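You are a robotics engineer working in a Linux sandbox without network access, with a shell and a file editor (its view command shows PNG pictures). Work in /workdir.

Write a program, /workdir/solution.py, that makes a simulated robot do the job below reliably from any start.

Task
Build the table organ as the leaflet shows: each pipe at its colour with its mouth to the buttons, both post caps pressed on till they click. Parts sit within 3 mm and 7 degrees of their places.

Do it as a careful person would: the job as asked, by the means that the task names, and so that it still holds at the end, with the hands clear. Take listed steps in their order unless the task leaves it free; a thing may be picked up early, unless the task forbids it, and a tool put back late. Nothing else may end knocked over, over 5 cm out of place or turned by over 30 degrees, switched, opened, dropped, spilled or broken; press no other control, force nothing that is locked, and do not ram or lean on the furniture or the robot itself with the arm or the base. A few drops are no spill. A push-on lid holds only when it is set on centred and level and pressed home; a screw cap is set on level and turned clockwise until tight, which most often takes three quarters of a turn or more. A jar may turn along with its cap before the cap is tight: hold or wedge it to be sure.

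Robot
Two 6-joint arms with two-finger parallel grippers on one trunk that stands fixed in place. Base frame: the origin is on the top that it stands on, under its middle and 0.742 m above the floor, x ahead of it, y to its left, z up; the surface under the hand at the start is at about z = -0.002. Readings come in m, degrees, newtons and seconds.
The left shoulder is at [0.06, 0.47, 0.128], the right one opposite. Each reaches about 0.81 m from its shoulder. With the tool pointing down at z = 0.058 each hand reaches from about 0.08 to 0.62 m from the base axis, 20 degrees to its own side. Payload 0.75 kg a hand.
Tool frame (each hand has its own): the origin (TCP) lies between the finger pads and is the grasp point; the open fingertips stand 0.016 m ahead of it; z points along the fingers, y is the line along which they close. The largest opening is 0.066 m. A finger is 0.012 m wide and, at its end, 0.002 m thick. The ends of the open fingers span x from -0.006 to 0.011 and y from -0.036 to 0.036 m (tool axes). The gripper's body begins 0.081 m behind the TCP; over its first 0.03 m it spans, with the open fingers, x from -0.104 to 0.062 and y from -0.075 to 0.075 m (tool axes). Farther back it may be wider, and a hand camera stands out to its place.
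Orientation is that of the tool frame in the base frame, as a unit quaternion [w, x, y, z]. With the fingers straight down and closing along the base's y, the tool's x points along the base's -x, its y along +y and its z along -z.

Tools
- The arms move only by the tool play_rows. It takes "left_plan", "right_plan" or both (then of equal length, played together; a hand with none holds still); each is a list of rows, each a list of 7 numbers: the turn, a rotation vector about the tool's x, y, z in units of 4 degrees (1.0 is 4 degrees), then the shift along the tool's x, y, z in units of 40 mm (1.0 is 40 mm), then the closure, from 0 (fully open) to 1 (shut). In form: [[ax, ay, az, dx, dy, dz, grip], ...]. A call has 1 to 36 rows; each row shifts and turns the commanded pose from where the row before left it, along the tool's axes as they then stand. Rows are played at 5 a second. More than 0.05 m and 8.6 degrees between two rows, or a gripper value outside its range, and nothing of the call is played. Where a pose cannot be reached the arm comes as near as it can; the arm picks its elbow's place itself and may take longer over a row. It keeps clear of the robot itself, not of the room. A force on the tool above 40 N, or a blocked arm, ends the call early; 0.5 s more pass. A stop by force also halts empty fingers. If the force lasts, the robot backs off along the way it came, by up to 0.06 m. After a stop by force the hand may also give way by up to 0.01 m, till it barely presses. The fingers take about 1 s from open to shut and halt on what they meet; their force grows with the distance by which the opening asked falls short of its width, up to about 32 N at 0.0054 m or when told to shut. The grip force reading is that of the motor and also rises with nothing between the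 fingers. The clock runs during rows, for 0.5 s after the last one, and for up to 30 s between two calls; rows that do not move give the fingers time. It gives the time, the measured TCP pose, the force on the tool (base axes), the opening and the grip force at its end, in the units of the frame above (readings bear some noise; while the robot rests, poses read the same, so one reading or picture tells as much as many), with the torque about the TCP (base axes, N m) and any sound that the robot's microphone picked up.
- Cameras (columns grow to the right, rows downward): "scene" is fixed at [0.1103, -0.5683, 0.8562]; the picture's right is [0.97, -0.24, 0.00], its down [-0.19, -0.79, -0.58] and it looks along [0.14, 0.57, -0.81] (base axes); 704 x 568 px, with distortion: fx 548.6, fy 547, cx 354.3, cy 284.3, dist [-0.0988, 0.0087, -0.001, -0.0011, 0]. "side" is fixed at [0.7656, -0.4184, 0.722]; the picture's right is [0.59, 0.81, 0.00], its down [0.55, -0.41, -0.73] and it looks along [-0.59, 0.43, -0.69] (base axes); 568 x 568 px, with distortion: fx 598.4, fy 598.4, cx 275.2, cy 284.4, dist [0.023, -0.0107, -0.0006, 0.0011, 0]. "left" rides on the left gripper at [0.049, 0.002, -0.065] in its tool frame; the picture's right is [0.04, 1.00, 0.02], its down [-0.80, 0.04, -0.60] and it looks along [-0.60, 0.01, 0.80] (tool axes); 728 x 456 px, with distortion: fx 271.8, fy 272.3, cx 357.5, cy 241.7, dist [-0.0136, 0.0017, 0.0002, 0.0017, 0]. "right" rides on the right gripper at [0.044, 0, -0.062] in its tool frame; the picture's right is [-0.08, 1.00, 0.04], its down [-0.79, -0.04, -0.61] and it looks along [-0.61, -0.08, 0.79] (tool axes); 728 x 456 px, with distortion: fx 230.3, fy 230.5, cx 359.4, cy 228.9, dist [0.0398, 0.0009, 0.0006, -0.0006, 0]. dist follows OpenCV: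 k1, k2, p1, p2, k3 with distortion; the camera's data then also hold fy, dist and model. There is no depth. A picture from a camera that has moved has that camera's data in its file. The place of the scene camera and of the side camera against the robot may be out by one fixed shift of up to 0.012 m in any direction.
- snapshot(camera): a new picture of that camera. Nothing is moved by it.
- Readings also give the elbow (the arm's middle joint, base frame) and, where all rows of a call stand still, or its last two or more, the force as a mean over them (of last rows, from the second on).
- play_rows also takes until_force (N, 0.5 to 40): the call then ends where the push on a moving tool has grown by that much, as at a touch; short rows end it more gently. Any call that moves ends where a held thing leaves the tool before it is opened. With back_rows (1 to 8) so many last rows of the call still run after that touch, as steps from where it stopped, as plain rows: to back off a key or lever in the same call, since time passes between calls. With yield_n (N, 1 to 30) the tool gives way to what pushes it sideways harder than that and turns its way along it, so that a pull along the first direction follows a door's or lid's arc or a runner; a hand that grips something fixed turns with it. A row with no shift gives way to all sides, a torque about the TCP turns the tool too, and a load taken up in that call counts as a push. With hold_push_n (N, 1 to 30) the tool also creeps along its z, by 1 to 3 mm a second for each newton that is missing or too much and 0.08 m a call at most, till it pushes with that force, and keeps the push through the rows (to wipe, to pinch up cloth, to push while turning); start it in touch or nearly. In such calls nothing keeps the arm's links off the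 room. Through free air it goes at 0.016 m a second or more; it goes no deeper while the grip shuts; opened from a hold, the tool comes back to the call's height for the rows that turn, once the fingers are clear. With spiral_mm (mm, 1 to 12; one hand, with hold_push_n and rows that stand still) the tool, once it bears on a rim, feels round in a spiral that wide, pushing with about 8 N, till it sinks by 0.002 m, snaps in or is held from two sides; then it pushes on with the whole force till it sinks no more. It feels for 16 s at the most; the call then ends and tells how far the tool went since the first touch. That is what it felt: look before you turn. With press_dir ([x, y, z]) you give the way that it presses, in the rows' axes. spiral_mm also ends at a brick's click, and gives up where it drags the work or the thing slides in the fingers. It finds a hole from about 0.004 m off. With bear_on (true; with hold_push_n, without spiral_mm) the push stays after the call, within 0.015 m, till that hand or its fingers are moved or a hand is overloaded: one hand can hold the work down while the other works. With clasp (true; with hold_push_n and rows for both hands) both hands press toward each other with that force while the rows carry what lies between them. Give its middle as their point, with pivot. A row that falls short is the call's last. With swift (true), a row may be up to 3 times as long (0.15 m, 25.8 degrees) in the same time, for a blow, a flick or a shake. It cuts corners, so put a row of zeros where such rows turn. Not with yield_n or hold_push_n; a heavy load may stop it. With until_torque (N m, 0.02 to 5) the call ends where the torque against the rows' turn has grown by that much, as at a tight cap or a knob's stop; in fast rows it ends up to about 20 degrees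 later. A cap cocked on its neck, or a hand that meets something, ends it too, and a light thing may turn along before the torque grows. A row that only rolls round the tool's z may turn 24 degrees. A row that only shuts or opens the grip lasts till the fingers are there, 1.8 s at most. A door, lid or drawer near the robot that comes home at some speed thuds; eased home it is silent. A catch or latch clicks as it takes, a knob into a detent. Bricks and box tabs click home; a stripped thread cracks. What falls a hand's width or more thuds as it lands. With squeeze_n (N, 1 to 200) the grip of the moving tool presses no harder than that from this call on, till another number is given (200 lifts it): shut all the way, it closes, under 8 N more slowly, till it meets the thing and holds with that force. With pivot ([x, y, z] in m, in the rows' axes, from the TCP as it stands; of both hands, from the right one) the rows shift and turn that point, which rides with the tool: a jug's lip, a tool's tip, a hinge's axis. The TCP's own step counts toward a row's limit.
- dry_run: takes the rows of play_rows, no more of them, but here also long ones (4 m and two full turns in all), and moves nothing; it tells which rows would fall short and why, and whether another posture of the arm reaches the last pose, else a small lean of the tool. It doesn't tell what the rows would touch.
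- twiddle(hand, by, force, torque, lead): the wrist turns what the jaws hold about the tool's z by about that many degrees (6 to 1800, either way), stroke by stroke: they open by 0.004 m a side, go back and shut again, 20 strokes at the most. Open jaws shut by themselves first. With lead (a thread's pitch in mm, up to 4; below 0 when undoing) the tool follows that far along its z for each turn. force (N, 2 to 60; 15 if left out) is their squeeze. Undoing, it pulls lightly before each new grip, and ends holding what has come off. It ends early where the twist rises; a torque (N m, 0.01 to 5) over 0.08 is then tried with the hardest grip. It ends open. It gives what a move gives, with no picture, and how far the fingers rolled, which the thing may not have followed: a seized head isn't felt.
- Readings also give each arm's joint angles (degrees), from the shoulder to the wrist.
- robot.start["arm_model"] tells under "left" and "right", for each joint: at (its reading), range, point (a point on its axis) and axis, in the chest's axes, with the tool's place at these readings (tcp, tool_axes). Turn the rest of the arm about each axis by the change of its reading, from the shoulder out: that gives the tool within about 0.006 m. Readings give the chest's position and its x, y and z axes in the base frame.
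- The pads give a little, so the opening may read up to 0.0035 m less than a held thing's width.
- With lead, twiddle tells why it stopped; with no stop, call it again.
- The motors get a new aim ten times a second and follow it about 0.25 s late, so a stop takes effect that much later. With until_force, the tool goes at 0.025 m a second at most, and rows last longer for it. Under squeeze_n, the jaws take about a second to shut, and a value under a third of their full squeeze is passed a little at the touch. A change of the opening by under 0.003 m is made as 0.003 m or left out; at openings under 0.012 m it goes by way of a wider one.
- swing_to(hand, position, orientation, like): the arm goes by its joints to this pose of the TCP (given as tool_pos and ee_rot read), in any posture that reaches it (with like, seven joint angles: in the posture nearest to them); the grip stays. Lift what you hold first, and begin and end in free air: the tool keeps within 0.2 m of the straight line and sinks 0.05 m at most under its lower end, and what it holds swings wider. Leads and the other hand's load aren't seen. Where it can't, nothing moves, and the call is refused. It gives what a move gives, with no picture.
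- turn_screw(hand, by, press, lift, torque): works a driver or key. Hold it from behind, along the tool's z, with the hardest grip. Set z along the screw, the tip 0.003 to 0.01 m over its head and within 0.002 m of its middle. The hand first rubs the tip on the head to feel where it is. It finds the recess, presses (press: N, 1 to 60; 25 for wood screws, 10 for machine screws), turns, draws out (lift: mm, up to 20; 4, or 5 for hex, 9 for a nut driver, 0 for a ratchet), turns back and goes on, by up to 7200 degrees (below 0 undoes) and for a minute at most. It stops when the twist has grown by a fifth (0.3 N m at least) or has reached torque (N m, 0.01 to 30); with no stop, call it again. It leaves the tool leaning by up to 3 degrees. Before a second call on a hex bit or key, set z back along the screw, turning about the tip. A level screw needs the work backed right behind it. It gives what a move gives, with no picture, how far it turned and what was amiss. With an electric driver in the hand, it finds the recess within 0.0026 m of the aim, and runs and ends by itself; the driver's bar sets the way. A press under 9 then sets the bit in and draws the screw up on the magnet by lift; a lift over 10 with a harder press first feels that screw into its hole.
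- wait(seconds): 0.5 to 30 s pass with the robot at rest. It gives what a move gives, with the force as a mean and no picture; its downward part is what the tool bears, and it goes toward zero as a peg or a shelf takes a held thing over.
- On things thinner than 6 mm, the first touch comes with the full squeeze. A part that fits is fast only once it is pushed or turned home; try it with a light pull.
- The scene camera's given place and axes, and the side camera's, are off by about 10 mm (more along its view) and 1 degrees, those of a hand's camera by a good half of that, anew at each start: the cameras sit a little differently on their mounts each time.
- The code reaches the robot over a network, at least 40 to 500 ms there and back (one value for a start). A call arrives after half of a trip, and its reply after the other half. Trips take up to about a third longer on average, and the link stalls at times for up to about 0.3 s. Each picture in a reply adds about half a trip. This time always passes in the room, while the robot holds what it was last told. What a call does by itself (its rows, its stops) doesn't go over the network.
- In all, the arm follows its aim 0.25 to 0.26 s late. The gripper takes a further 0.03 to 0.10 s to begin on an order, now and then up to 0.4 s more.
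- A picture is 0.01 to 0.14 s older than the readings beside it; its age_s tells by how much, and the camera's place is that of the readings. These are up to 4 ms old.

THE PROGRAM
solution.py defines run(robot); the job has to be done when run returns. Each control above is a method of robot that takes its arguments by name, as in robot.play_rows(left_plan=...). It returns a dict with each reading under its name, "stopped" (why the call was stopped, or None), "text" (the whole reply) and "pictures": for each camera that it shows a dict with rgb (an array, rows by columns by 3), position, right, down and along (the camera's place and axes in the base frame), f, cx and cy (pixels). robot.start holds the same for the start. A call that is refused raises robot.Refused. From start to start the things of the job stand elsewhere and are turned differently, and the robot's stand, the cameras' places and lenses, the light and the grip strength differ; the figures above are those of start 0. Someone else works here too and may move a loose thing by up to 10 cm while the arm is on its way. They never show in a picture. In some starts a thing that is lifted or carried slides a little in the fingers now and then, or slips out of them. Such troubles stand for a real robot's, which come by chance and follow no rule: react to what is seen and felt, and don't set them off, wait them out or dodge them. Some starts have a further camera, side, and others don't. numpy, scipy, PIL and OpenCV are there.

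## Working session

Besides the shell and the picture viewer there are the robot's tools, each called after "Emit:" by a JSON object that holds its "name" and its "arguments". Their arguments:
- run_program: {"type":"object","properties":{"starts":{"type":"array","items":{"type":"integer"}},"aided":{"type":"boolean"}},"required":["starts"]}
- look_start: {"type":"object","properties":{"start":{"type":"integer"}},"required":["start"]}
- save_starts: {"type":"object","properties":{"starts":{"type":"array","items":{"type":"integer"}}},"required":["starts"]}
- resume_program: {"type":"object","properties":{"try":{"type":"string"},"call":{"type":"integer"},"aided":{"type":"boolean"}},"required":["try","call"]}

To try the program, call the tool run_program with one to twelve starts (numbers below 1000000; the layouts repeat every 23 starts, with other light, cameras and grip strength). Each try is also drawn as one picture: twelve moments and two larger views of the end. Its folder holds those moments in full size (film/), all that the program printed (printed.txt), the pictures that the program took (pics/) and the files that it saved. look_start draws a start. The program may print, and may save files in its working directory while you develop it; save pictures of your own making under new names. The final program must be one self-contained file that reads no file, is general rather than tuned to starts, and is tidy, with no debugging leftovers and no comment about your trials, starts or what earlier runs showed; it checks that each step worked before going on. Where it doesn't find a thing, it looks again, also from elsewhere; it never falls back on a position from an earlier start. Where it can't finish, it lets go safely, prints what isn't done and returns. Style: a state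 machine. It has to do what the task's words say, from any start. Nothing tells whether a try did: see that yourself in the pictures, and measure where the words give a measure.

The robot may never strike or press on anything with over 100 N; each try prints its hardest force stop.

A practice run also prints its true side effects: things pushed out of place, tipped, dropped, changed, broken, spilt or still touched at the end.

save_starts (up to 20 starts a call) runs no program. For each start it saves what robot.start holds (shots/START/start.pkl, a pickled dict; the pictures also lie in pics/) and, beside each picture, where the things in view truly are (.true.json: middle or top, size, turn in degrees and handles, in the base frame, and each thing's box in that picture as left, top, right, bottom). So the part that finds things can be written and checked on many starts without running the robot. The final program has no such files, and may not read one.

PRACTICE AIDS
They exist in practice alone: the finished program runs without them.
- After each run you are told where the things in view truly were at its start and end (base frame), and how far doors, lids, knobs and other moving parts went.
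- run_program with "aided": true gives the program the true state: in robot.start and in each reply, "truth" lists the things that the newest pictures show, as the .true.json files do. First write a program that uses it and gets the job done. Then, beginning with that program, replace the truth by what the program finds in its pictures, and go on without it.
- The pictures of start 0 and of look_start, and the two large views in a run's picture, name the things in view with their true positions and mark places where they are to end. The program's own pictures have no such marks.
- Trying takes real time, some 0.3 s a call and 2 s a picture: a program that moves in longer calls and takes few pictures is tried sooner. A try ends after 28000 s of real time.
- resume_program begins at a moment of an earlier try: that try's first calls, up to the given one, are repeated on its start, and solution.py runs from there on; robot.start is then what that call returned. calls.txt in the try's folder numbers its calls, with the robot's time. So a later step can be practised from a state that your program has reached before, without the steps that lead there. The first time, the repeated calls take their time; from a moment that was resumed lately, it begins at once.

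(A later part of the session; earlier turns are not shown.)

View /workdir/tmp/m.png

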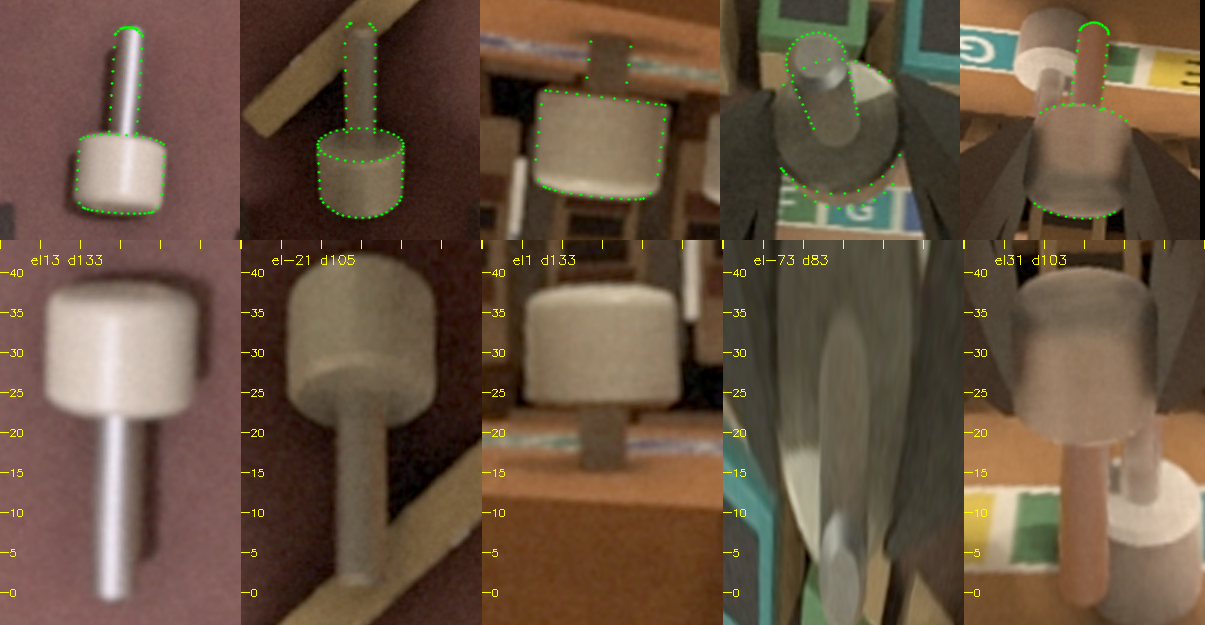

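```bash
cd /workdir; ls; wc -l src/*; cat src/10_geometry.py src/20_arm.py
```

```text
build.py
dev
exp
lg
lib.py
mont.py
pics
py
runs
sb
shots
solution.py
src
start0
tmp
   160 src/10_geometry.py
   331 src/20_arm.py
   376 src/30_kit.py
    69 src/40_paths.py
   174 src/50_view.py
   115 src/55_calibration.py
    75 src/60_fit.py
   185 src/65_find.py
    97 src/70_crew.py
   207 src/75_plan.py
   197 src/80_hands.py
   254 src/90_job.py
  2240 total
"""Builds the table organ in the leaflet's order: rack, post caps, pipes, buttons.

The arms first calibrate themselves on the holes of the wind chest. Each part is then
found by the hand cameras, picked up, handed over where that is needed, measured in the
fingers, set in its seat and checked. Lengths are in mm, angles in radians.
"""
import heapq
import itertools
from contextlib import suppress
from functools import cached_property, lru_cache

import cv2
import numpy as np
from scipy.optimize import least_squares, linear_sum_assignment
from scipy.spatial import ConvexHull

DEG = np.pi / 180
X, Y, Z = np.eye(3)


class Setback(Exception):
    """A step did not work out."""


class NoWay(Setback):
    """No motion was found for a step, so nothing has moved."""


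# ---------------------------------------------------------------- poses and solids

def norm(v):
    return np.sqrt(np.square(v).sum(-1))


def unit(v):
    return v / np.maximum(norm(v), 1e-9)[..., None]


def heading(azimuth, elevation=0.0):
    flat = np.cos(elevation)
    return np.array([flat * np.cos(azimuth), flat * np.sin(azimuth), np.sin(elevation)])


def pose(place=(0, 0, 0), axes=np.eye(3)):
    result = np.eye(4)
    result[:3, :3], result[:3, 3] = axes, place
    return result


def turn(vector):
    return pose(axes=cv2.Rodrigues(np.array(vector, float))[0])


def turn_of(frame):
    return cv2.Rodrigues(frame[:3, :3].copy())[0].ravel()


def inverse(frame):
    return pose(-frame[:3, 3] @ frame[:3, :3], frame[:3, :3].T)


def carry(frame, points):
    return np.asarray(points, float) @ frame[:3, :3].T + frame[:3, 3]


def about(point, vector):
    return pose(point) @ turn(vector) @ pose(-point)


def twist(vector):
    return pose(vector[:3]) @ turn(vector[3:])


def twist_of(frame):
    return np.r_[frame[:3, 3], turn_of(frame)]


def leeway(shift, degrees):
    """The six spreads of a twist."""
    return np.r_[shift * np.ones(3), degrees * np.full(3, DEG)]


def aligned(frame, target):
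    """A frame at the target's place, turned by the least that gives it the target's z axis."""
    axis = np.cross(frame[:3, 2], target[:3, 2])
    swing = turn(unit(axis) * np.arctan2(norm(axis), frame[:3, 2] @ target[:3, 2]))
    return pose(target[:3, 3], (swing @ frame)[:3, :3])


def levelled(frame, upright):
    """A round thing's frame, spun about its z axis to lie square to the floor or to an upright frame."""
    axis = frame[:3, 2]
    if axis[2] > 0.9:
        return aligned(upright, frame)
    return pose(frame[:3, 3], spin_z(np.arctan2(axis[1], axis[0])) @ spin_y(np.arccos(max(axis[2], -1))))


def between(first, last, share):
    """The pose that lies a share of the straight way from first to last."""
    step = inverse(first) @ last
    return first @ pose(share * step[:3, 3]) @ turn(share * turn_of(step))


def taper(z0, x0, y0, z1, x1, y1):
    """A solid, as its eight corners, between two rectangles that are level in z."""
    return np.array([(x, y, z) for z, xs, ys in ((z0, x0, y0), (z1, x1, y1))
                     for y in ys for x in xs], float)


def box(xs, ys, zs):
    return taper(zs[0], xs, ys, zs[1], xs, ys)


def column(half, zs):
    return box((-half, half), (-half, half), zs)


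def skin(solid, spacing):
    """Points spread over the faces of a solid."""
    corners = solid.reshape(2, 2, 2, 3)
    steps = [np.linspace(0, 1, int(norm(np.diff(corners, axis=n)).max() / spacing) + 2) for n in range(3)]
    grid = np.einsum("ai,bj,ck,abcx->ijkx", *[np.array([1 - s, s]) for s in steps], corners)
    outside = np.ones(grid.shape[:3], bool)
    outside[1:-1, 1:-1, 1:-1] = False
    return grid[outside]


class Obstacles:
    """Convex solids, asked for their distance from points and for what they hide."""

    FACES = np.array([(0, 2, 3, 1), (4, 5, 7, 6), (0, 1, 5, 4), (2, 6, 7, 3), (0, 4, 6, 2), (1, 3, 7, 5)])

    def __init__(self, solids):
        solids = np.array(solids)
        quads = solids[:, self.FACES].transpose(2, 1, 0, 3)
        normals = unit(np.cross(quads[2] - quads[0], quads[3] - quads[1]))
        middles = quads.mean(0)
        normals *= np.sign(((middles - solids.mean(1)) * normals).sum(-1))[..., None]
        self.normals = normals.reshape(-1, 3).astype(np.float32)
        self.levels = (normals * middles).sum(-1).reshape(-1, 1).astype(np.float32)

    def heights(self, points):
        over = self.normals @ points.T.astype(np.float32) - self.levels
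        return over.reshape(6, len(self.levels) // 6, len(points))

    def gaps(self, points):
        return self.heights(points).max(0).min(0)

    def hide(self, eye, points, swell=0.0):
        return pierced(self.heights(eye[None]) - swell, self.heights(points) - swell).any(0)


def pierced(start, end):
    """Whether lines pass through a convex solid, by the heights of their ends over its faces."""
    fall = start - end
    fall[fall == 0] = 1e-6
    crossing = start / fall
    enter = np.where(fall > 0, crossing, 0).max(0)
    leave = np.where(fall < 0, crossing, 1).min(0)
    return np.maximum(enter, 0) < np.minimum(leave, 1)
# ---------------------------------------------------------------- the arms

UPPER_ARM = np.array([59.55, 0.0, 300.0])
FOREARM, HAND = 300.0, 199.8
WIDEST = 66.0
PAD, TIP = np.array([2.0, 0.0, 12.0]), np.array([2.0, 0.0, 16.0])
GRIP_PLAY = leeway((3, 2, 3), (2, 5, 2))
JOINT_LOW = np.array([-165, -90, 22, -166, 14, -168]) * DEG
JOINT_HIGH = np.array([165, 66, 160, 166, 121, 168]) * DEG
USUAL_SAG = np.array([0, 0.115, 0.115, 0.45, 0.4, 0]) * DEG
USUAL_FRICTION = np.array([0.32, 0.24, 0.22, 0.1, 0.1, 0.25]) * DEG
LOAD_FRICTION = np.array([0, 0.055, 0.055, 0, 0, 0]) * DEG
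HAND_SOLIDS = np.array([box((-37, 31), (-76, 76), (-112, -78)), box((-113, -62), (-27, 27), (-138, -88)),
                        box((-62, -36), (-14, 14), (-132, -108)), column(38, (-228, -112))])
UPPER_ARM_SOLID = taper(0, (-45, 45), (-45, 45), 330, (-35, 95), (-45, 45))
FOREARM_SOLID = column(38, (-20, 300))
HAND_SKIN = np.vstack([skin(solid, 24) for solid in HAND_SOLIDS])
FOREARM_SKIN = skin(FOREARM_SOLID, 45)


def spin_z(angle):
    c, s = np.cos(angle), np.sin(angle)
    return np.array([[c, -s, 0], [s, c, 0], [0, 0, 1]])


def spin_y(angle):
    c, s = np.cos(angle), np.sin(angle)
    return np.array([[c, 0, s], [0, 1, 0], [-s, 0, c]])


def finger_solids(opening, levels=(16, -40, -50, -80)):
    """Both fingers in the tool frame, cut into slices at these levels of z."""
    table = np.array([(-80, -22, 24, 6, 29), (-50, -28, 33, 5, 29), (-40, -23, 26, 4.5, 26.5), (16, -4.5, 8.5, 0, 2)])

    def section(z, side):
        x0, x1, inner, outer = (np.interp(z, table[:, 0], table[:, n]) for n in range(1, 5))
        return z, (x0, x1), (side * (opening / 2 + inner), side * (opening / 2 + outer))

    return np.array([taper(*section(a, side), *section(b, side))
                     for side in (-1, 1) for a, b in zip(levels, levels[1:])])


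@lru_cache(None)
def finger_skin(opening):
    slices = finger_solids(opening, (16, 6, -6, -22, -40, -50, -80))
    points = np.vstack([skin(solid, 9 - 0.2 * solid[:, 2].mean()) for solid in slices])
    return np.unique(points.round(3), axis=0)


class Arm:
    """One arm: its kinematics with the calibrated joint offsets, and its soft, sticking drive."""

    def __init__(self, link, side):
        self.link, self.side = link, side
        self.sign = 1 if side == "left" else -1
        self.shoulder = np.array([60.0, self.sign * 470.0, 128.0])
        self.senses = np.array([-self.sign, 1, 1, -self.sign, 1, -self.sign])
        self.offsets, self.mount_error = np.zeros(6), np.zeros(6)
        self.sag, self.friction = USUAL_SAG.copy(), USUAL_FRICTION.copy()
        self.lags, self.residual, self.drag = [], np.zeros(6), np.zeros(6)
        self.command, self.in_step = self.read_tool, False
        self.grip, self.load, self.palette = 0.0, None, {"dark": [(35, 32, 28)]}
        picture = link.picture(side)
        self.mount = inverse(self.read_tool) @ camera_pose(picture)
        edges = np.array([(15, 15), np.array(picture["rgb"].shape[1::-1]) - 15])
        self.field = (edges - (picture["cx"], picture["cy"])) / picture["f"]
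        x, y, z = self.mount[:3, 3]
        self.camera_solid = box((24, x + 17), (y - 11, y + 11), (-92, z + 4))
        self.camera_skin = skin(self.camera_solid, 16)

    @property
    def read_joints(self):
        return np.delete(self.link.state[self.side + "_joint angles"], 2) * self.senses * DEG

    @property
    def read_tool(self):
        w, *vector = self.link.state[self.side + "_ee_rot"]
        vector = np.array(vector)
        told = turn(2 * np.arctan2(norm(vector), w) * unit(vector))
        axes = between(told, self.forward(self.read_joints), 0.4)[:3, :3]
        return pose(1000 * np.array(self.link.state[self.side + "_tool_pos"]), axes)

    @property
    def opening(self):
        return 1000 * self.link.state[self.side + "_opening"]

    @property
    def tool(self):
        return self.correction(self.read_joints) @ self.read_tool

    @property
    def joints(self):
        coarse = self.read_joints + self.offsets
        fine = self.solve(self.tool)
        return fine if fine is not None and np.abs(fine - coarse).max() < DEG else coarse

    @property
    def mount_fix(self):
        return twist(self.mount_error)

    def correction(self, read_joints):
        return self.forward(read_joints + self.offsets) @ inverse(self.forward(read_joints))

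    def frames(self, q):
        """The frames of upper arm, forearm and tool."""
        upper = spin_z(q[0]) @ spin_y(q[1])
        elbow = self.shoulder + upper @ UPPER_ARM
        fore = upper @ spin_y(q[2]) @ spin_z(q[3])
        hand = fore @ spin_y(q[4]) @ spin_z(q[5])
        tip = elbow + FOREARM * fore[:, 2] + HAND * hand[:, 2]
        return pose(self.shoulder, upper), pose(elbow, fore), pose(tip, hand)

    def forward(self, q):
        return self.frames(q)[2]

    def solve(self, tool):
        """Joint angles for a tool pose, elbow up and wrist not flipped; None if too far."""
        wrist = tool[:3, 3] - HAND * tool[:3, 2] - self.shoulder
        upper, crook = norm(UPPER_ARM), np.arctan2(UPPER_ARM[0], UPPER_ARM[2])
        cosine = (wrist @ wrist - upper ** 2 - FOREARM ** 2) / (2 * upper * FOREARM)
        if abs(cosine) > 1:
            return None
        waist, bend = np.arctan2(wrist[1], wrist[0]), np.arccos(cosine)
        lean = np.arctan2(norm(wrist[:2]), wrist[2]) - np.arctan2(FOREARM * np.sin(bend), upper + FOREARM * cosine)
        m = (spin_z(waist) @ spin_y(lean + bend)).T @ tool[:3, :3]
        return np.array([waist, lean - crook, bend + crook, np.arctan2(m[1, 2], m[0, 2]),
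                         np.arctan2(norm(m[:2, 2]), m[2, 2]), np.arctan2(m[2, 1], -m[2, 0])])

    def reach(self, tool, reserve=0.0):
        q = self.solve(tool)
        inside = q is not None and np.all(q > JOINT_LOW + reserve) and np.all(q < JOINT_HIGH - reserve)
        return q if inside else None

    def posture(self, tool):
        q = self.reach(tool, -4 * DEG)
        if q is None:
            raise NoWay(f"the {self.side} arm cannot reach there")
        return q

    def hand_solids(self, opening):
        return np.concatenate([finger_solids(opening), HAND_SOLIDS, [self.camera_solid]])

    def solids(self, q=None, opening=None):
        upper, fore, tool = self.frames(self.joints if q is None else q)
        return [*carry(tool, self.hand_solids(opening or self.opening)),
                carry(fore, FOREARM_SOLID), carry(upper, UPPER_ARM_SOLID)]

    def hand_gap(self, tool, opening, obstacles):
        """The room around the hand; its body is to keep farther off than its fingertips."""
        points = np.vstack([finger_skin(round(opening)), HAND_SKIN, self.camera_skin])
        return (obstacles.gaps(carry(tool, points)) - np.clip(-0.13 * points[:, 2], 0, 10)).min()

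    def gap(self, q, opening, obstacles, cargo=None):
        """The room around hand, forearm and cargo (points in the tool frame)."""
        _, fore, tool = self.frames(q)
        room = min(self.hand_gap(tool, opening, obstacles), obstacles.gaps(carry(fore, FOREARM_SKIN)).min() - 10)
        if q[4] > 85 * DEG:
            front = HAND_SKIN[HAND_SKIN[:, 2] > -140]
            if norm(carry(inverse(fore) @ tool, front)[:, :2]).min() < 25:
                return -5.0
        return room if cargo is None else min(room, obstacles.gaps(carry(tool, cargo)).min())

    def share_seen(self, q, points, obstacles):
        """The share of these points that the hand's camera would see in a posture."""
        tool = self.forward(q)
        camera = tool @ self.mount @ self.mount_fix
        local = carry(inverse(camera), points)
        flat = local[:, :2] / np.maximum(local[:, 2:], 1)
        fingers = Obstacles(carry(tool, finger_solids(WIDEST)))
        hidden = obstacles.hide(camera[:3, 3], points, -0.5) | fingers.hide(camera[:3, 3], points, 2)
        return np.mean(np.all((flat > self.field[0]) & (flat < self.field[1]), 1) & ~hidden)

    def weight_torques(self, q, push=0.0):
        """The joints' torques from the arm's weight and from a downward force at the fingertips."""
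        upper, fore, tool = self.frames(q)
        elbow, wrist = fore[:3, 3], tool[:3, 3] - HAND * tool[:3, 2]
        places = np.array([self.shoulder + 0.68 * (elbow - self.shoulder), (elbow + wrist) / 2,
                           carry(tool, (-9, 0, -110)), carry(tool, PAD)])
        weights = np.array([7.8, 10.9, 10.9, push])
        pitch_axis = fore[:3, 1]
        joints = ((self.shoulder, Z, 0), (self.shoulder, upper[:3, 1], 0), (elbow, upper[:3, 1], 1),
                  (wrist, fore[:3, 2], 2), (wrist, pitch_axis, 2), (wrist, tool[:3, 2], 2))
        levers = [(weights[n:] @ (places[n:] - point), axis) for point, axis, n in joints]
        return np.array([lever[0] * axis[1] - lever[1] * axis[0] for lever, axis in levers]) / 1000

    def lag(self, torques):
        """How far the joints rest from their command under these torques, dragged as they are."""
        return self.sag * torques - (self.friction + LOAD_FRICTION * np.abs(torques)) * self.drag

    def aim(self, q, push=0.0):
        """The command under which the joints rest at q and bear down as if with a further weight."""
        return self.forward(q - self.offsets - self.lag(self.weight_torques(q, -push)) - self.residual)

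    def learn(self, fresh):
        """Takes the present lag behind the command into the model of sag and friction."""
        q, asked = self.joints, self.solve(self.command)
        if asked is None or np.abs(q - self.offsets - asked).max() > 5 * DEG:
            self.lose_step()
            raise Setback(f"the {self.side} arm did not follow")
        lag, torques = q - self.offsets - asked, self.weight_torques(q)
        if fresh:
            self.lags.append((torques, -self.drag, lag + LOAD_FRICTION * np.abs(torques) * self.drag))
            for n, (loads, drags, lags) in enumerate(np.array(self.lags).T):
                terms = np.vstack([np.c_[loads, drags], np.diag([2.0, 1.5])])
                sums = np.r_[lags, 2.0 * USUAL_SAG[n], 1.5 * USUAL_FRICTION[n]]
                self.sag[n], self.friction[n] = np.linalg.lstsq(terms, sums, rcond=None)[0]
        self.residual = np.clip(lag - self.lag(torques), -DEG, DEG)

    def anchor(self):
        """Gives the command outright, since rows only add to a command that is not told back."""
        command = self.command if self.in_step else self.aim(self.joints)
        vector = turn_of(command)
        half = norm(vector) / 2
        self.link.call("swing_to", hand=self.side, position=(command[:3, 3] / 1000).tolist(),
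                       orientation=np.r_[np.cos(half), np.sin(half) * unit(vector)].tolist(),
                       like=list(self.link.state[self.side + "_joint angles"]))
        self.command, self.in_step = command, True

    def lose_step(self):
        self.in_step, self.drag, self.residual = False, np.zeros(6), np.zeros(6)

    def play(self, commands):
        if not self.in_step:
            self.anchor()
        rows = []
        for command in commands:
            first, whole = self.command, inverse(self.command) @ command
            count = int(max(norm(whole[:3, 3]) / 49, norm(turn_of(whole)) / (8.5 * DEG))) + 1
            for n in range(count):
                following = between(first, command, (n + 1) / count)
                step, self.command = inverse(self.command) @ following, following
                rows.append(np.r_[turn_of(step) / (4 * DEG), step[:3, 3] / 40, self.grip].round(6).tolist())
            self.command = command
        for n in range(0, len(rows), 36):
            stopped = self.link.call("play_rows", **{self.side + "_plan": rows[n:n + 36]})
            if stopped:
                self.lose_step()
                raise Setback(f"the {self.side} arm was stopped: {stopped}")

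    def follow(self, path):
        """Plays a path of joint angles, a row each, with sag and friction made up for."""
        if not self.in_step:
            self.anchor()
        commands = []
        for before, q in zip(path, path[1:]):
            self.drag = np.clip(self.drag + (q - before) / (0.05 * DEG), -1, 1)
            commands.append(self.aim(q))
        self.play(commands)

    def travel(self, corners):
        """Goes through free air along straight lines in joint space."""
        path = np.vstack([np.linspace(a, b, int(np.abs(b - a).max() / (3 * DEG)) + 2)
                          for a, b in zip(corners, corners[1:])])
        tools = [self.forward(q) for q in path]
        steps = [inverse(a) @ b for a, b in zip(tools, tools[1:])]
        efforts = [max(norm(step[:3, 3]) / 42, norm(turn_of(step)) / (7.8 * DEG), np.abs(change).max() / (10 * DEG))
                   for step, change in zip(steps, np.diff(path, axis=0))]
        clock = np.r_[0, np.cumsum(efforts)]
        times = clock[-1] * eased(clock[-1])
        self.residual = np.zeros(6)
        self.follow(np.array([np.interp(times, clock, joint) for joint in path.T]).T)
        self.anchor()
        self.learn(fresh=True)

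    def line(self, goal, pace=10.0, free=True):
        """Goes straight to a tool pose at a pace in mm a row; free tells that it ends out of touch."""
        start = self.tool
        step = inverse(start) @ goal
        rows = max(norm(step[:3, 3]) / pace, norm(turn_of(step)) / (4 * DEG))
        path = [self.solve(between(start, goal, share)) for share in eased(rows)]
        if any(q is None for q in path) or np.abs(np.diff(path, axis=0)).max() > 40 * DEG:
            raise NoWay(f"the {self.side} arm cannot go straight there")
        self.follow(path)
        if free:
            self.learn(fresh=norm(step[:3, 3]) > 15)

    def feel(self):
        """Lets the held part sink, feeling round for the way in where it bears on a rim; tells whether it clicked."""
        clicks = self.link.clicks
        self.link.call("play_rows", **{self.side + "_plan": [[0] * 6 + [self.grip]] * 3},
                       hold_push_n=2, spiral_mm=4, press_dir=(-self.tool[2, :3]).tolist())
        self.lose_step()
        self.anchor()
        return self.link.clicks > clicks

    def press(self, most):
        """Presses straight down, ever harder up to a force, till a click is heard; tells whether it was."""
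        q, clicks, push = self.joints, self.link.clicks, 15.0
        while self.link.clicks == clicks and self.link.state[self.side + "_force"][2] < most and push < 4 * most:
            push += 7
            self.play([self.aim(q, push - short) for short in (4, 0, 0)])
        self.play([self.aim(q, push * share) for share in (0.8, 0.6, 0.4, 0.2, 0.05, 0.05)])
        return self.link.clicks > clicks

    def set_fingers(self, opening):
        grip = float(np.clip(1 - opening / WIDEST, 0, 1))
        if grip != self.grip:
            if not self.in_step:
                self.anchor()
            self.grip = grip
            self.play([self.command] * 2)


def eased(rows):
    """Shares of a way, one for each row, that takes so many rows at full pace and ends gently."""
    paces = [0.7, 0.3] if rows < 0.7 else [0.5] + [1.0] * int(rows - 0.35) + [0.55, 0.22, 0.08]
    return np.r_[0, np.cumsum(paces)] / np.sum(paces)


def camera_pose(picture):
    u, _, v = np.linalg.svd(np.array([picture["right"], picture["down"], picture["along"]], float).T)
    return pose(1000 * np.array(picture["position"]), u @ v)


class Link:
    """The connection to the robot; it keeps the newest readings."""

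    def __init__(self, robot):
        self.robot, self.state, self.clicks = robot, robot.start, 0

    def call(self, control, **arguments):
        """Runs a control and returns why it was stopped or refused, else None."""
        try:
            self.state = getattr(self.robot, control)(**arguments)
        except self.robot.Refused as refusal:
            return str(refusal)
        self.clicks += any(sound in str(self.state.get("heard")) for sound in ("click", "snap"))
        return self.state["stopped"]

    def picture(self, camera):
        return self.robot.snapshot(camera=camera)["pictures"][camera]
```

```bash
cd /workdir; cat src/30_kit.py src/40_paths.py
```

```text
# ---------------------------------------------------------------- the kit
# Sizes are nominal and are multiplied by the scale that is measured on the chest. The chest
# frame lies on its top in the middle of the pipe row, with the buttons toward -x.

SLOTS = (3.5 - np.arange(8)) * 29.0
BUTTON_ROW, STRIP_ROW, POST_Y = -70.0, -38.0, 137.0
POST_SHOULDER, PIN_TOP, RACK_THICKNESS, MAT_LEVEL = 55.0, 74.7, 9.0, -44.0
RACK_TOP = POST_SHOULDER + RACK_THICKNESS
POCKETS = [(34, side * y) for side in (-1, 1) for y in (210, 265, 320, 375)]
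FOOT, MOUTH, BAND, TOE_DEPTH, STEM_DEPTH = 24.5, 44.2, 12.0, 12.0, 15.2
SLACKS = (20, 12, 6)
STRIP = skin(box((STRIP_ROW - 11, STRIP_ROW + 11), (-122, 122), (0, 1)), 25)
CHEST_HOLES = np.array([(x, y, 0) for x in (0, BUTTON_ROW) for y in SLOTS])
PIPES = {"red": (189.0, (190, 45, 45)), "orange": (170.0, (225, 120, 50)), "yellow": (156.0, (230, 195, 60)),
         "green": (147.5, (75, 150, 75)), "teal": (134.0, (55, 160, 160)), "blue": (123.0, (60, 95, 185)),
         "purple": (112.0, (125, 75, 165)), "white": (106.5, (230, 230, 225))}


def lathe(profile, sides=32):
    """The rings of corners of a turned piece, from its (radius, height) pairs."""
    angles = np.arange(sides) * 2 * np.pi / sides
    return np.array([[(r * np.cos(a), r * np.sin(a), z) for a in angles] for r, z in profile])


def block(half_x, half_y, bottom, top):
    rings = lathe([(0, bottom), (2 ** 0.5, bottom), (2 ** 0.5, top), (0, top)], 4)
    return rings @ spin_z(np.pi / 4) * (half_x, half_y, 1)


def edge(a, b, facing, other_facing):
    """Samples (point, direction, normals of the two faces) of a straight edge."""
    count = int(max(norm(b - a) ** 0.7, 1))
    return [(a + (b - a) * (n + 1) / (count + 1), unit(b - a), facing, other_facing) for n in range(count)]


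def edges_of(rings):
    ahead, samples = np.roll(rings, -1, 1), []
    facings = unit(np.cross(ahead[1:] - rings[:-1], rings[1:] - ahead[:-1]))
    for m, n in np.ndindex(facings.shape[:2]):
        for end, other in ((rings[m + 1, n], facings[m, n - 1]), (ahead[m, n], facings[max(m - 1, 0), n])):
            if facings[m, n] @ other < 0.9999:
                samples += edge(rings[m, n], end, facings[m, n], other)
    return samples


def mark(corners, facing):
    """Samples of a line drawn on a face."""
    corners = np.array(corners, float)
    return [sample for a, b in zip(corners, corners[1:]) for sample in edge(a, b, facing, facing)]


def square_mark(middle, half_u, half_v, facing):
    signs = ((-1, -1), (1, -1), (1, 1), (-1, 1), (-1, -1))
    return mark([np.array(middle) + a * half_u + b * half_v for a, b in signs], facing)


def round_mark(middle, radius, facing=Z):
    ring = lathe([(radius * 1.02, 0)], 16)[0] + middle
    return mark([*ring, ring[0]], facing)


class Shape:
    """How a thing looks (pieces, of which the first is convex, and marks) and which room it takes."""

    def __init__(self, scale, pieces, marks, solids, width):
        samples = np.array(marks + [sample for piece in pieces for sample in edges_of(piece)])
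        self.points, self.ways, self.facings = scale * samples[:, 0], samples[:, 1], samples[:, 2:]
        bend = self.facings.prod(1).sum(1)
        self.sharp = (bend < 0.3) | (bend > 0.99999)
        self.faces = np.unique(ConvexHull(np.vstack(pieces[0])).equations.round(5), axis=0) * (1, 1, 1, scale)
        self.corners = scale * np.vstack([np.vstack(piece) for piece in pieces])
        self.solids = scale * np.array(solids)
        self.skin = np.vstack([skin(solid, 12) for solid in self.solids])
        self.width = scale * width
        self.length = self.solids[..., 2].max()
        self.middle = Z * self.length / 2

    def edges(self, frame, eye):
        """Points on the edges that show from the eye, and the edges' directions there."""
        eye = carry(inverse(frame), eye)
        fronts = (np.einsum("nfx,nx->nf", self.facings, unit(eye - self.points)) > 0.12 * self.sharp[:, None]).sum(1)
        shown = np.flatnonzero((fronts == 1) | (fronts == 2) & self.sharp)
        start, end = (self.faces[:, :3] @ points.T + self.faces[:, 3:] + 0.3
                      for points in (eye[None], self.points[shown]))
        shown = shown[~pierced(start, end)]
        return carry(frame, self.points[shown]), self.ways[shown] @ frame[:3, :3].T


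def chest_shape(scale):
    body, marks = block(85.5, 152.3, MAT_LEVEL, 0) - 8.4 * X, []
    for y in SLOTS:
        marks += round_mark((0, y, 0), 4.5) + round_mark((BUTTON_ROW, y, 0), 3.25)
    for y in (*(SLOTS - 12.85), *(SLOTS + 12.85), -120, 120):
        marks += mark([(STRIP_ROW - 7, y, 0), (STRIP_ROW + 7, y, 0)], Z)
    post = lathe([(8.7, 0), (8.7, 4), (5.9, 11), (7.15, 48), (8.1, POST_SHOULDER), (3.8, POST_SHOULDER),
                  (3.8, PIN_TOP - 1), (2.8, PIN_TOP), (0, PIN_TOP)])
    return Shape(scale, [body, post + POST_Y * Y, post - POST_Y * Y], marks, FIXTURES[2:3], 171)


def rack_shape(scale):
    plate, marks = block(22, 150, 0, RACK_THICKNESS), []
    for y in SLOTS:
        marks += square_mark((0, y, RACK_THICKNESS), 10.4 * X, 10.4 * Y, Z)
    for y in (-POST_Y, POST_Y):
        marks += round_mark((0, y, RACK_THICKNESS), 4.25)
    return Shape(scale, [plate], marks, [box((-22, 22), (-150, 150), (0, RACK_THICKNESS))], 44)


def pipe_shape(scale, length):
    marks = square_mark(length * Z, 6.8 * X, 6.8 * Y, Z)
    marks += square_mark((-10, 0, MOUTH), 6.7 * Y, 2.3 * Z, -X)
    marks += square_mark((-10, 0, MOUTH - 6.2), 8 * Y, 2.85 * Z, -X)
    for facing in (X, Y, -X, -Y):
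        middle, along = 10 * facing + (length - BAND) * Z, 10 * np.cross(Z, facing)
        marks += mark([middle - along, middle + along], facing)
    foot = lathe([(0, 0), (2.5, 0), (3.85, 1.5), (3.85, 12.2), (6.3, FOOT)])
    solids = [column(10, (FOOT, length)), column(4.5, (0, FOOT))]
    return Shape(scale, [block(10, 10, FOOT, length), foot], marks, solids, 20)


def cap_shape(scale):
    dome = lathe([(0, 0), (8.6, 0), (8.6, 14.5), (7.0, 19), (4.0, 22.3), (0, 22.3)])
    return Shape(scale, [dome], round_mark((0, 0, 0), 4, -Z), [column(8, (0, 22.3))], 17.2)


def button_shape(scale):
    head = lathe([(0, 24), (9, 24), (9, 36), (7.5, 37.7), (0, 38)])
    stem = lathe([(0, 0), (2, 0), (2.9, 1), (2.9, 24)])
    return Shape(scale, [head, stem], [], [column(8.5, (24, 38)), column(2.9, (0, 24))], 18)


class Part:
    """A part of the kit. Its place is given in its carrier's tool frame, or else in the base frame.

    Its badge is the middle of the piece that has its colour. The fingers open ajar to leave it in
    its seat. A fit with more support than sure shows it beyond doubt.
    """

    def __init__(self, kind, colour, shape, badge):
        self.kind, self.colour, self.shape, self.badge = kind, colour, shape, badge * Z
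        self.name, self.round = f"{colour} {kind}", kind in ("cap", "button")
        self.place = self.first_place = self.carrier = self.seat = self.hinge = None
        self.votes, self.clues, self.slack = np.zeros(4), {}, SLACKS[0]
        self.ajar, self.sure = shape.width + 9, 0.6 if kind == "button" else 0.53

    @property
    def holder(self):
        return self.carrier.tool if self.carrier else np.eye(4)

    @property
    def pose(self):
        return self.holder @ self.place

    @pose.setter
    def pose(self, frame):
        self.place = inverse(self.holder) @ frame

    @property
    def middle(self):
        return carry(self.pose, self.shape.middle)

    @property
    def solids(self):
        return [] if self.place is None else list(carry(self.pose, self.shape.solids))

    @property
    def opening(self):
        """How far the fingers open to take it."""
        return min(self.shape.width + self.slack, WIDEST)

    @property
    def play(self):
        return GRIP_PLAY if self.carrier else leeway(2.5, 3)

    def pass_to(self, carrier):
        frame = self.pose
        if self.carrier:
            self.carrier.load = None
        if carrier:
            carrier.load = self
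        self.carrier = carrier
        self.pose = frame
        self.first_place = self.place
        self.loosen()

    def loosen(self):
        """Forgets how well the place was known, as is due after every touch."""
        self.hinge = PAD if self.carrier else self.middle
        self.clues = {"before": (self.place, np.diag(self.play ** -2))}

    def take_clue(self, source, frame, covariance):
        """Sets the place to the best of what each source has last told of it."""
        seen, hinge = inverse(self.holder) @ frame, pose(self.hinge)
        self.clues[source] = (aligned(self.place, seen) if self.round else seen), np.linalg.inv(covariance)
        pull = sum(firmness @ twist_of(inverse(hinge) @ place @ inverse(self.place) @ hinge)
                   for place, firmness in self.clues.values())
        self.place = hinge @ twist(self.covariance @ pull) @ inverse(hinge) @ self.place

    @property
    def covariance(self):
        return np.linalg.inv(sum(firmness for _, firmness in self.clues.values()))

    def doubt(self, point):
        """The level way along which a point of the part is least known, as long as its spread."""
        lever = carry(self.place, point) - self.hinge
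        motion = self.holder[:2, :3] @ np.c_[np.eye(3), np.cross(np.eye(3), lever).T]
        variances, ways = np.linalg.eigh(motion @ self.covariance @ motion.T)
        return np.r_[np.sqrt(variances[1]) * ways[:, 1], 0]

    def heed_votes(self):
        """Turns the frame so that the face most likely to bear the mouth is toward -x; tells if it had to."""
        face = self.votes.argmax()
        spin = turn(face * np.pi / 2 * Z)
        self.place, self.votes = self.place @ spin, np.roll(self.votes, -face)
        if self.carrier:
            self.first_place = self.first_place @ spin
        self.clues = {source: (place @ spin, firmness) for source, (place, firmness) in self.clues.items()}
        return face > 0

    def turns(self):
        """The turns about its axis under which it stays the same."""
        count = {"pipe": 1, "rack": 2}.get(self.kind, 24)
        return [turn(2 * np.pi * n / count * Z) for n in range(count)]


class Seat:
    """Where a part belongs. Its leading point engages at the entry height; it is free at the clear height."""

    def __init__(self, scene, kind, name, place, entry, lead=0.0):
        self.scene, self.kind, self.name, self.place = scene, kind, name, pose(scene.scale * np.array(place))
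        self.part, self.home, self.steps = None, kind != "cap", 0
        self.entry, self.lead = scene.scale * entry, scene.scale * lead * Z
        self.clear = self.entry + self.lead[2] + 24
        self.landmark = scene.parts[0] if kind in ("cap", "pipe") else scene.wind_chest

    @property
    def frame(self):
        return self.scene.chest @ self.place

    @property
    def done(self):
        return bool(self.part) and self.home

    @property
    def store(self):
        """About where the loose parts on this side of the chest lie."""
        return self.scene.at(-120, np.sign(self.place[1, 3]) * 300, 0)

    def suits(self, part):
        return part.kind == self.kind and (self.kind != "pipe" or part.name == self.name)

    def remoteness(self, part):
        """Ranks the loose parts: first one that blocks the seat, last one that is yet to be found."""
        if part.place is None:
            return 400
        return 0 if norm(part.middle - self.frame[:3, 3]) < 45 else norm(part.middle - self.store)

    def height(self, part):
        return (part.pose - self.frame)[2, 3]

    def takes(self, part):
        """Whether a part is where it belongs or, while it is held, so far in that it may be let go."""
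        error = inverse(self.frame) @ (aligned(self.frame, part.pose) if part.round else part.pose)
        angle = min(norm(turn_of(error @ symmetry)) for symmetry in part.turns())
        ends = part.shape.corners if self.kind == "rack" else self.lead
        rise, aside = np.max((carry(error, ends) - ends)[..., 2]), norm((carry(error, self.lead) - self.lead)[:2])
        held, free = {"rack": (4, 2.5), "cap": (5, 4), "pipe": (5, 2.5), "button": (7, 2.5)}[self.kind]
        return -4 < rise < (held if part.carrier else free) and aside < 3 and angle < 7 * DEG


def kit_seats(scene, colours):
    """The seats in the leaflet's order."""
    seats = [Seat(scene, "rack", "rack", (0, 0, POST_SHOULDER), PIN_TOP - POST_SHOULDER)]
    seats += [Seat(scene, "cap", f"{side} cap", (0, y, RACK_TOP), PIN_TOP - RACK_TOP)
              for side, y in (("left", POST_Y), ("right", -POST_Y))]
    seats += [Seat(scene, "pipe", f"{colours[n]} pipe", (0, SLOTS[n], -TOE_DEPTH), RACK_TOP + TOE_DEPTH - FOOT, FOOT)
              for n in (3, 2, 1, 0, 4, 5, 6, 7)]
    return seats + [Seat(scene, "button", f"button {n + 1}", (BUTTON_ROW, SLOTS[n], -STEM_DEPTH), STEM_DEPTH)
                    for n in (3, 2, 1, 0, 4, 5, 6, 7)]


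def kit_parts(scale):
    cap, button = cap_shape(scale), button_shape(scale)
    parts = [Part("rack", "dark", rack_shape(scale), 0)]
    parts += [Part("pipe", colour, pipe_shape(scale, length), scale * (length - 5))
              for colour, (length, _) in PIPES.items()]
    parts += [Part("cap", "brass", cap, scale * 10) for _ in range(2)]
    return parts + [Part("button", "white", button, scale * 31) for _ in SLOTS]


def kit_fixtures():
    """What stands fixed about the chest, in its frame; table, mat and chest come first."""
    floor = MAT_LEVEL
    solids = [box((-900, 900), (-1200, 1200), (-400, floor - 8)), box((-216, 103), (-419, 419), (-90, floor)),
              box((-94, 77), (-152.4, 152.4), (-90, 0))]
    solids += [box((14, 54), (side * 188, side * 400), (-90, floor + 40)) for side in (-1, 1)]
    solids += [box((-92, -60), (side * 188, side * 400), (-90, floor + 14)) for side in (-1, 1)]
    solids += [box((34, 82), (-110, 110), (0, 36)), taper(-60, (112, 400), (-320, 320), 400, (280, 400), (-320, 320))]
    for side in (-1, 1):
        solids += [column(4.5, (0, POST_SHOULDER)) + side * POST_Y * Y, column(3, (0, PIN_TOP)) + side * POST_Y * Y,
                   box((-198, -134), (side * 54, side * 62), (-90, floor + 8))]
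    return np.array(solids)


FIXTURES = kit_fixtures()


def robot_fixtures():
    solids = [column(55, (-20, 110)), column(25, (0, 1200))]
    for side in (-1, 1):
        solids += [box((-150, 165), (side * 365, side * 575), (-20, 12)), column(75, (0, 175)) + (60, side * 470, 0)]
    return solids


class Scene:
    """All that is known of the work place."""

    def __init__(self, arms):
        self.arms, self.parts, self.wind_chest = arms, [], None
        self.chest, self.scale, self.surveyed = None, 1.0, False

    def furnish(self):
        """Sets up the kit at the measured scale."""
        self.parts, self.wind_chest = kit_parts(self.scale), Part("chest", "brown", chest_shape(self.scale), 0)
        self.wind_chest.place = self.chest

    def shift(self, motion):
        """Moves the kit's board with all that is on it."""
        self.chest = motion @ self.chest
        for part in (self.wind_chest, *self.parts):
            if part.place is not None and not part.carrier:
                part.place = motion @ part.place

    def at(self, *place):
        return carry(self.chest, self.scale * np.array(place))

    def other(self, arm):
        return self.arms[arm is self.arms[0]]

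    def fixtures(self):
        if self.chest is None:
            return [column(2000, (-100, 130)), *robot_fixtures()]
        return [*carry(self.chest, self.scale * FIXTURES), *robot_fixtures()]

    def solids(self, without=()):
        return self.fixtures() + [solid for part in self.parts if part not in without for solid in part.solids]

    def keep_out(self):
        """Room in which things may stand that have not been seen."""
        if self.chest is None:
            return []
        zones = [box((-260, 600), (side * 570, side * 900), (-90, 130)) for side in (-1, 1)]
        if not self.surveyed:
            zones += [box((10, 60), (side * 165, side * 400), (-90, 148)) for side in (-1, 1)]
        return list(carry(self.chest, self.scale * np.array(zones)))

    def obstacles(self, arm):
        """What an arm has to keep clear of."""
        return Obstacles(self.solids([arm.load]) + self.keep_out() + self.other(arm).solids())

    def lift(self, part):
        """How far a part has to be raised to come free."""
        points, others = carry(part.pose, part.shape.skin), Obstacles(self.solids([part]))
        return next((rise for rise in (0, 35, 60, 80) if others.gaps(points + rise * Z).min() > 10), 95)

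    def badges_like(self, part):
        gold = {"yellow", "brass"}
        return [carry(other.pose, other.badge) for other in self.parts if other is not part and other.place is not None
                and (other.colour == part.colour or {other.colour, part.colour} == gold)]

    def ground(self, points):
        """The height of the table, the mat or the chest under these points."""
        flat = carry(inverse(self.chest), points)[..., None, :2] / self.scale
        low, high = FIXTURES[:3].min(1), FIXTURES[:3].max(1)
        under = np.all((low[:, :2] < flat) & (flat < high[:, :2]), -1)
        return self.chest[2, 3] + self.scale * np.where(under, high[:, 2], high[0, 2]).max(-1)
# ---------------------------------------------------------------- paths and viewpoints

LEVERS = np.array([450, 450, 350, 150, 200, 110])


def span(a, b):
    """About how far the arm's parts go between two postures."""
    return norm((a - b) * LEVERS)


def find_route(arm, goal, obstacles, cargo, margin, rng):
    """Corners of a joint path that keeps the margin, save where its ends themselves do not."""
    start, opening = arm.joints, arm.opening
    ends = [(q, arm.gap(q, opening, obstacles, cargo) - 1.5) for q in (start, goal)]

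    def free(q):
        needed = min(margin, *(gap + 0.12 * span(q, end) for end, gap in ends))
        return arm.gap(q, opening, obstacles, cargo) >= needed

    def clear(a, b):
        count = int(span(a, b) / 14) + 2
        order = sorted(range(1, count), key=lambda n: -(n & -n))
        return all(free(a + (b - a) * n / count) for n in order)

    def shortened(corners):
        for n in range(len(corners) - 1, 1, -1):
            if clear(corners[0], corners[n]):
                return corners[:1] + shortened(corners[n:])
        return corners[:1] + shortened(corners[1:]) if corners else []

    if clear(start, goal):
        return [start, goal]
    trees = [[start]], [[goal]]
    for attempt in range(500):
        side = attempt % 2
        if attempt < 60:
            way = unit(Z + attempt / 60 * rng.normal(size=3)) * rng.uniform(40, 170)
            q = arm.solve(pose(way) @ arm.forward(ends[side][0]))
        else:
            q = start + (goal - start) * rng.uniform(-0.1, 1.1, 6)
            q += rng.normal((0, -15, 0, 0, 0, 0), 10 + attempt / 25) * DEG
        if q is None:
            continue
        q = np.clip(q, JOINT_LOW, JOINT_HIGH)
        if not free(q):
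            continue
        branches = [next((branch for branch in sorted(tree, key=lambda b: span(b[-1], q))[:3]
                          if clear(branch[-1], q)), None) for tree in trees]
        if all(branches):
            return shortened(branches[0] + [q] + branches[1][::-1])
        for tree, branch in zip(trees, branches):
            if branch:
                tree.append(branch + [q])
    return None


def viewpoints(arm, target, direction, distance, squint=19 * DEG):
    """Postures in which the hand's camera sees a target, past the fingers, from a direction."""
    toward = spin_z(np.arctan2(direction[1], direction[0])) @ spin_y(np.pi + np.arccos(direction[2]))
    for roll in np.arange(0, 360, 30) * DEG:
        axes = toward @ spin_z(roll) @ spin_y(squint)
        q = arm.reach(pose(target + distance * direction - axes @ arm.mount[:3, 3], axes), 2 * DEG)
        if q is not None:
            yield q


def hand_down(place, azimuth=0.0, pitch=0.0):
    """A tool pose whose fingers point down, and by the pitch toward the azimuth."""
    return pose(place, spin_z(azimuth) @ spin_y(np.pi - pitch))
```

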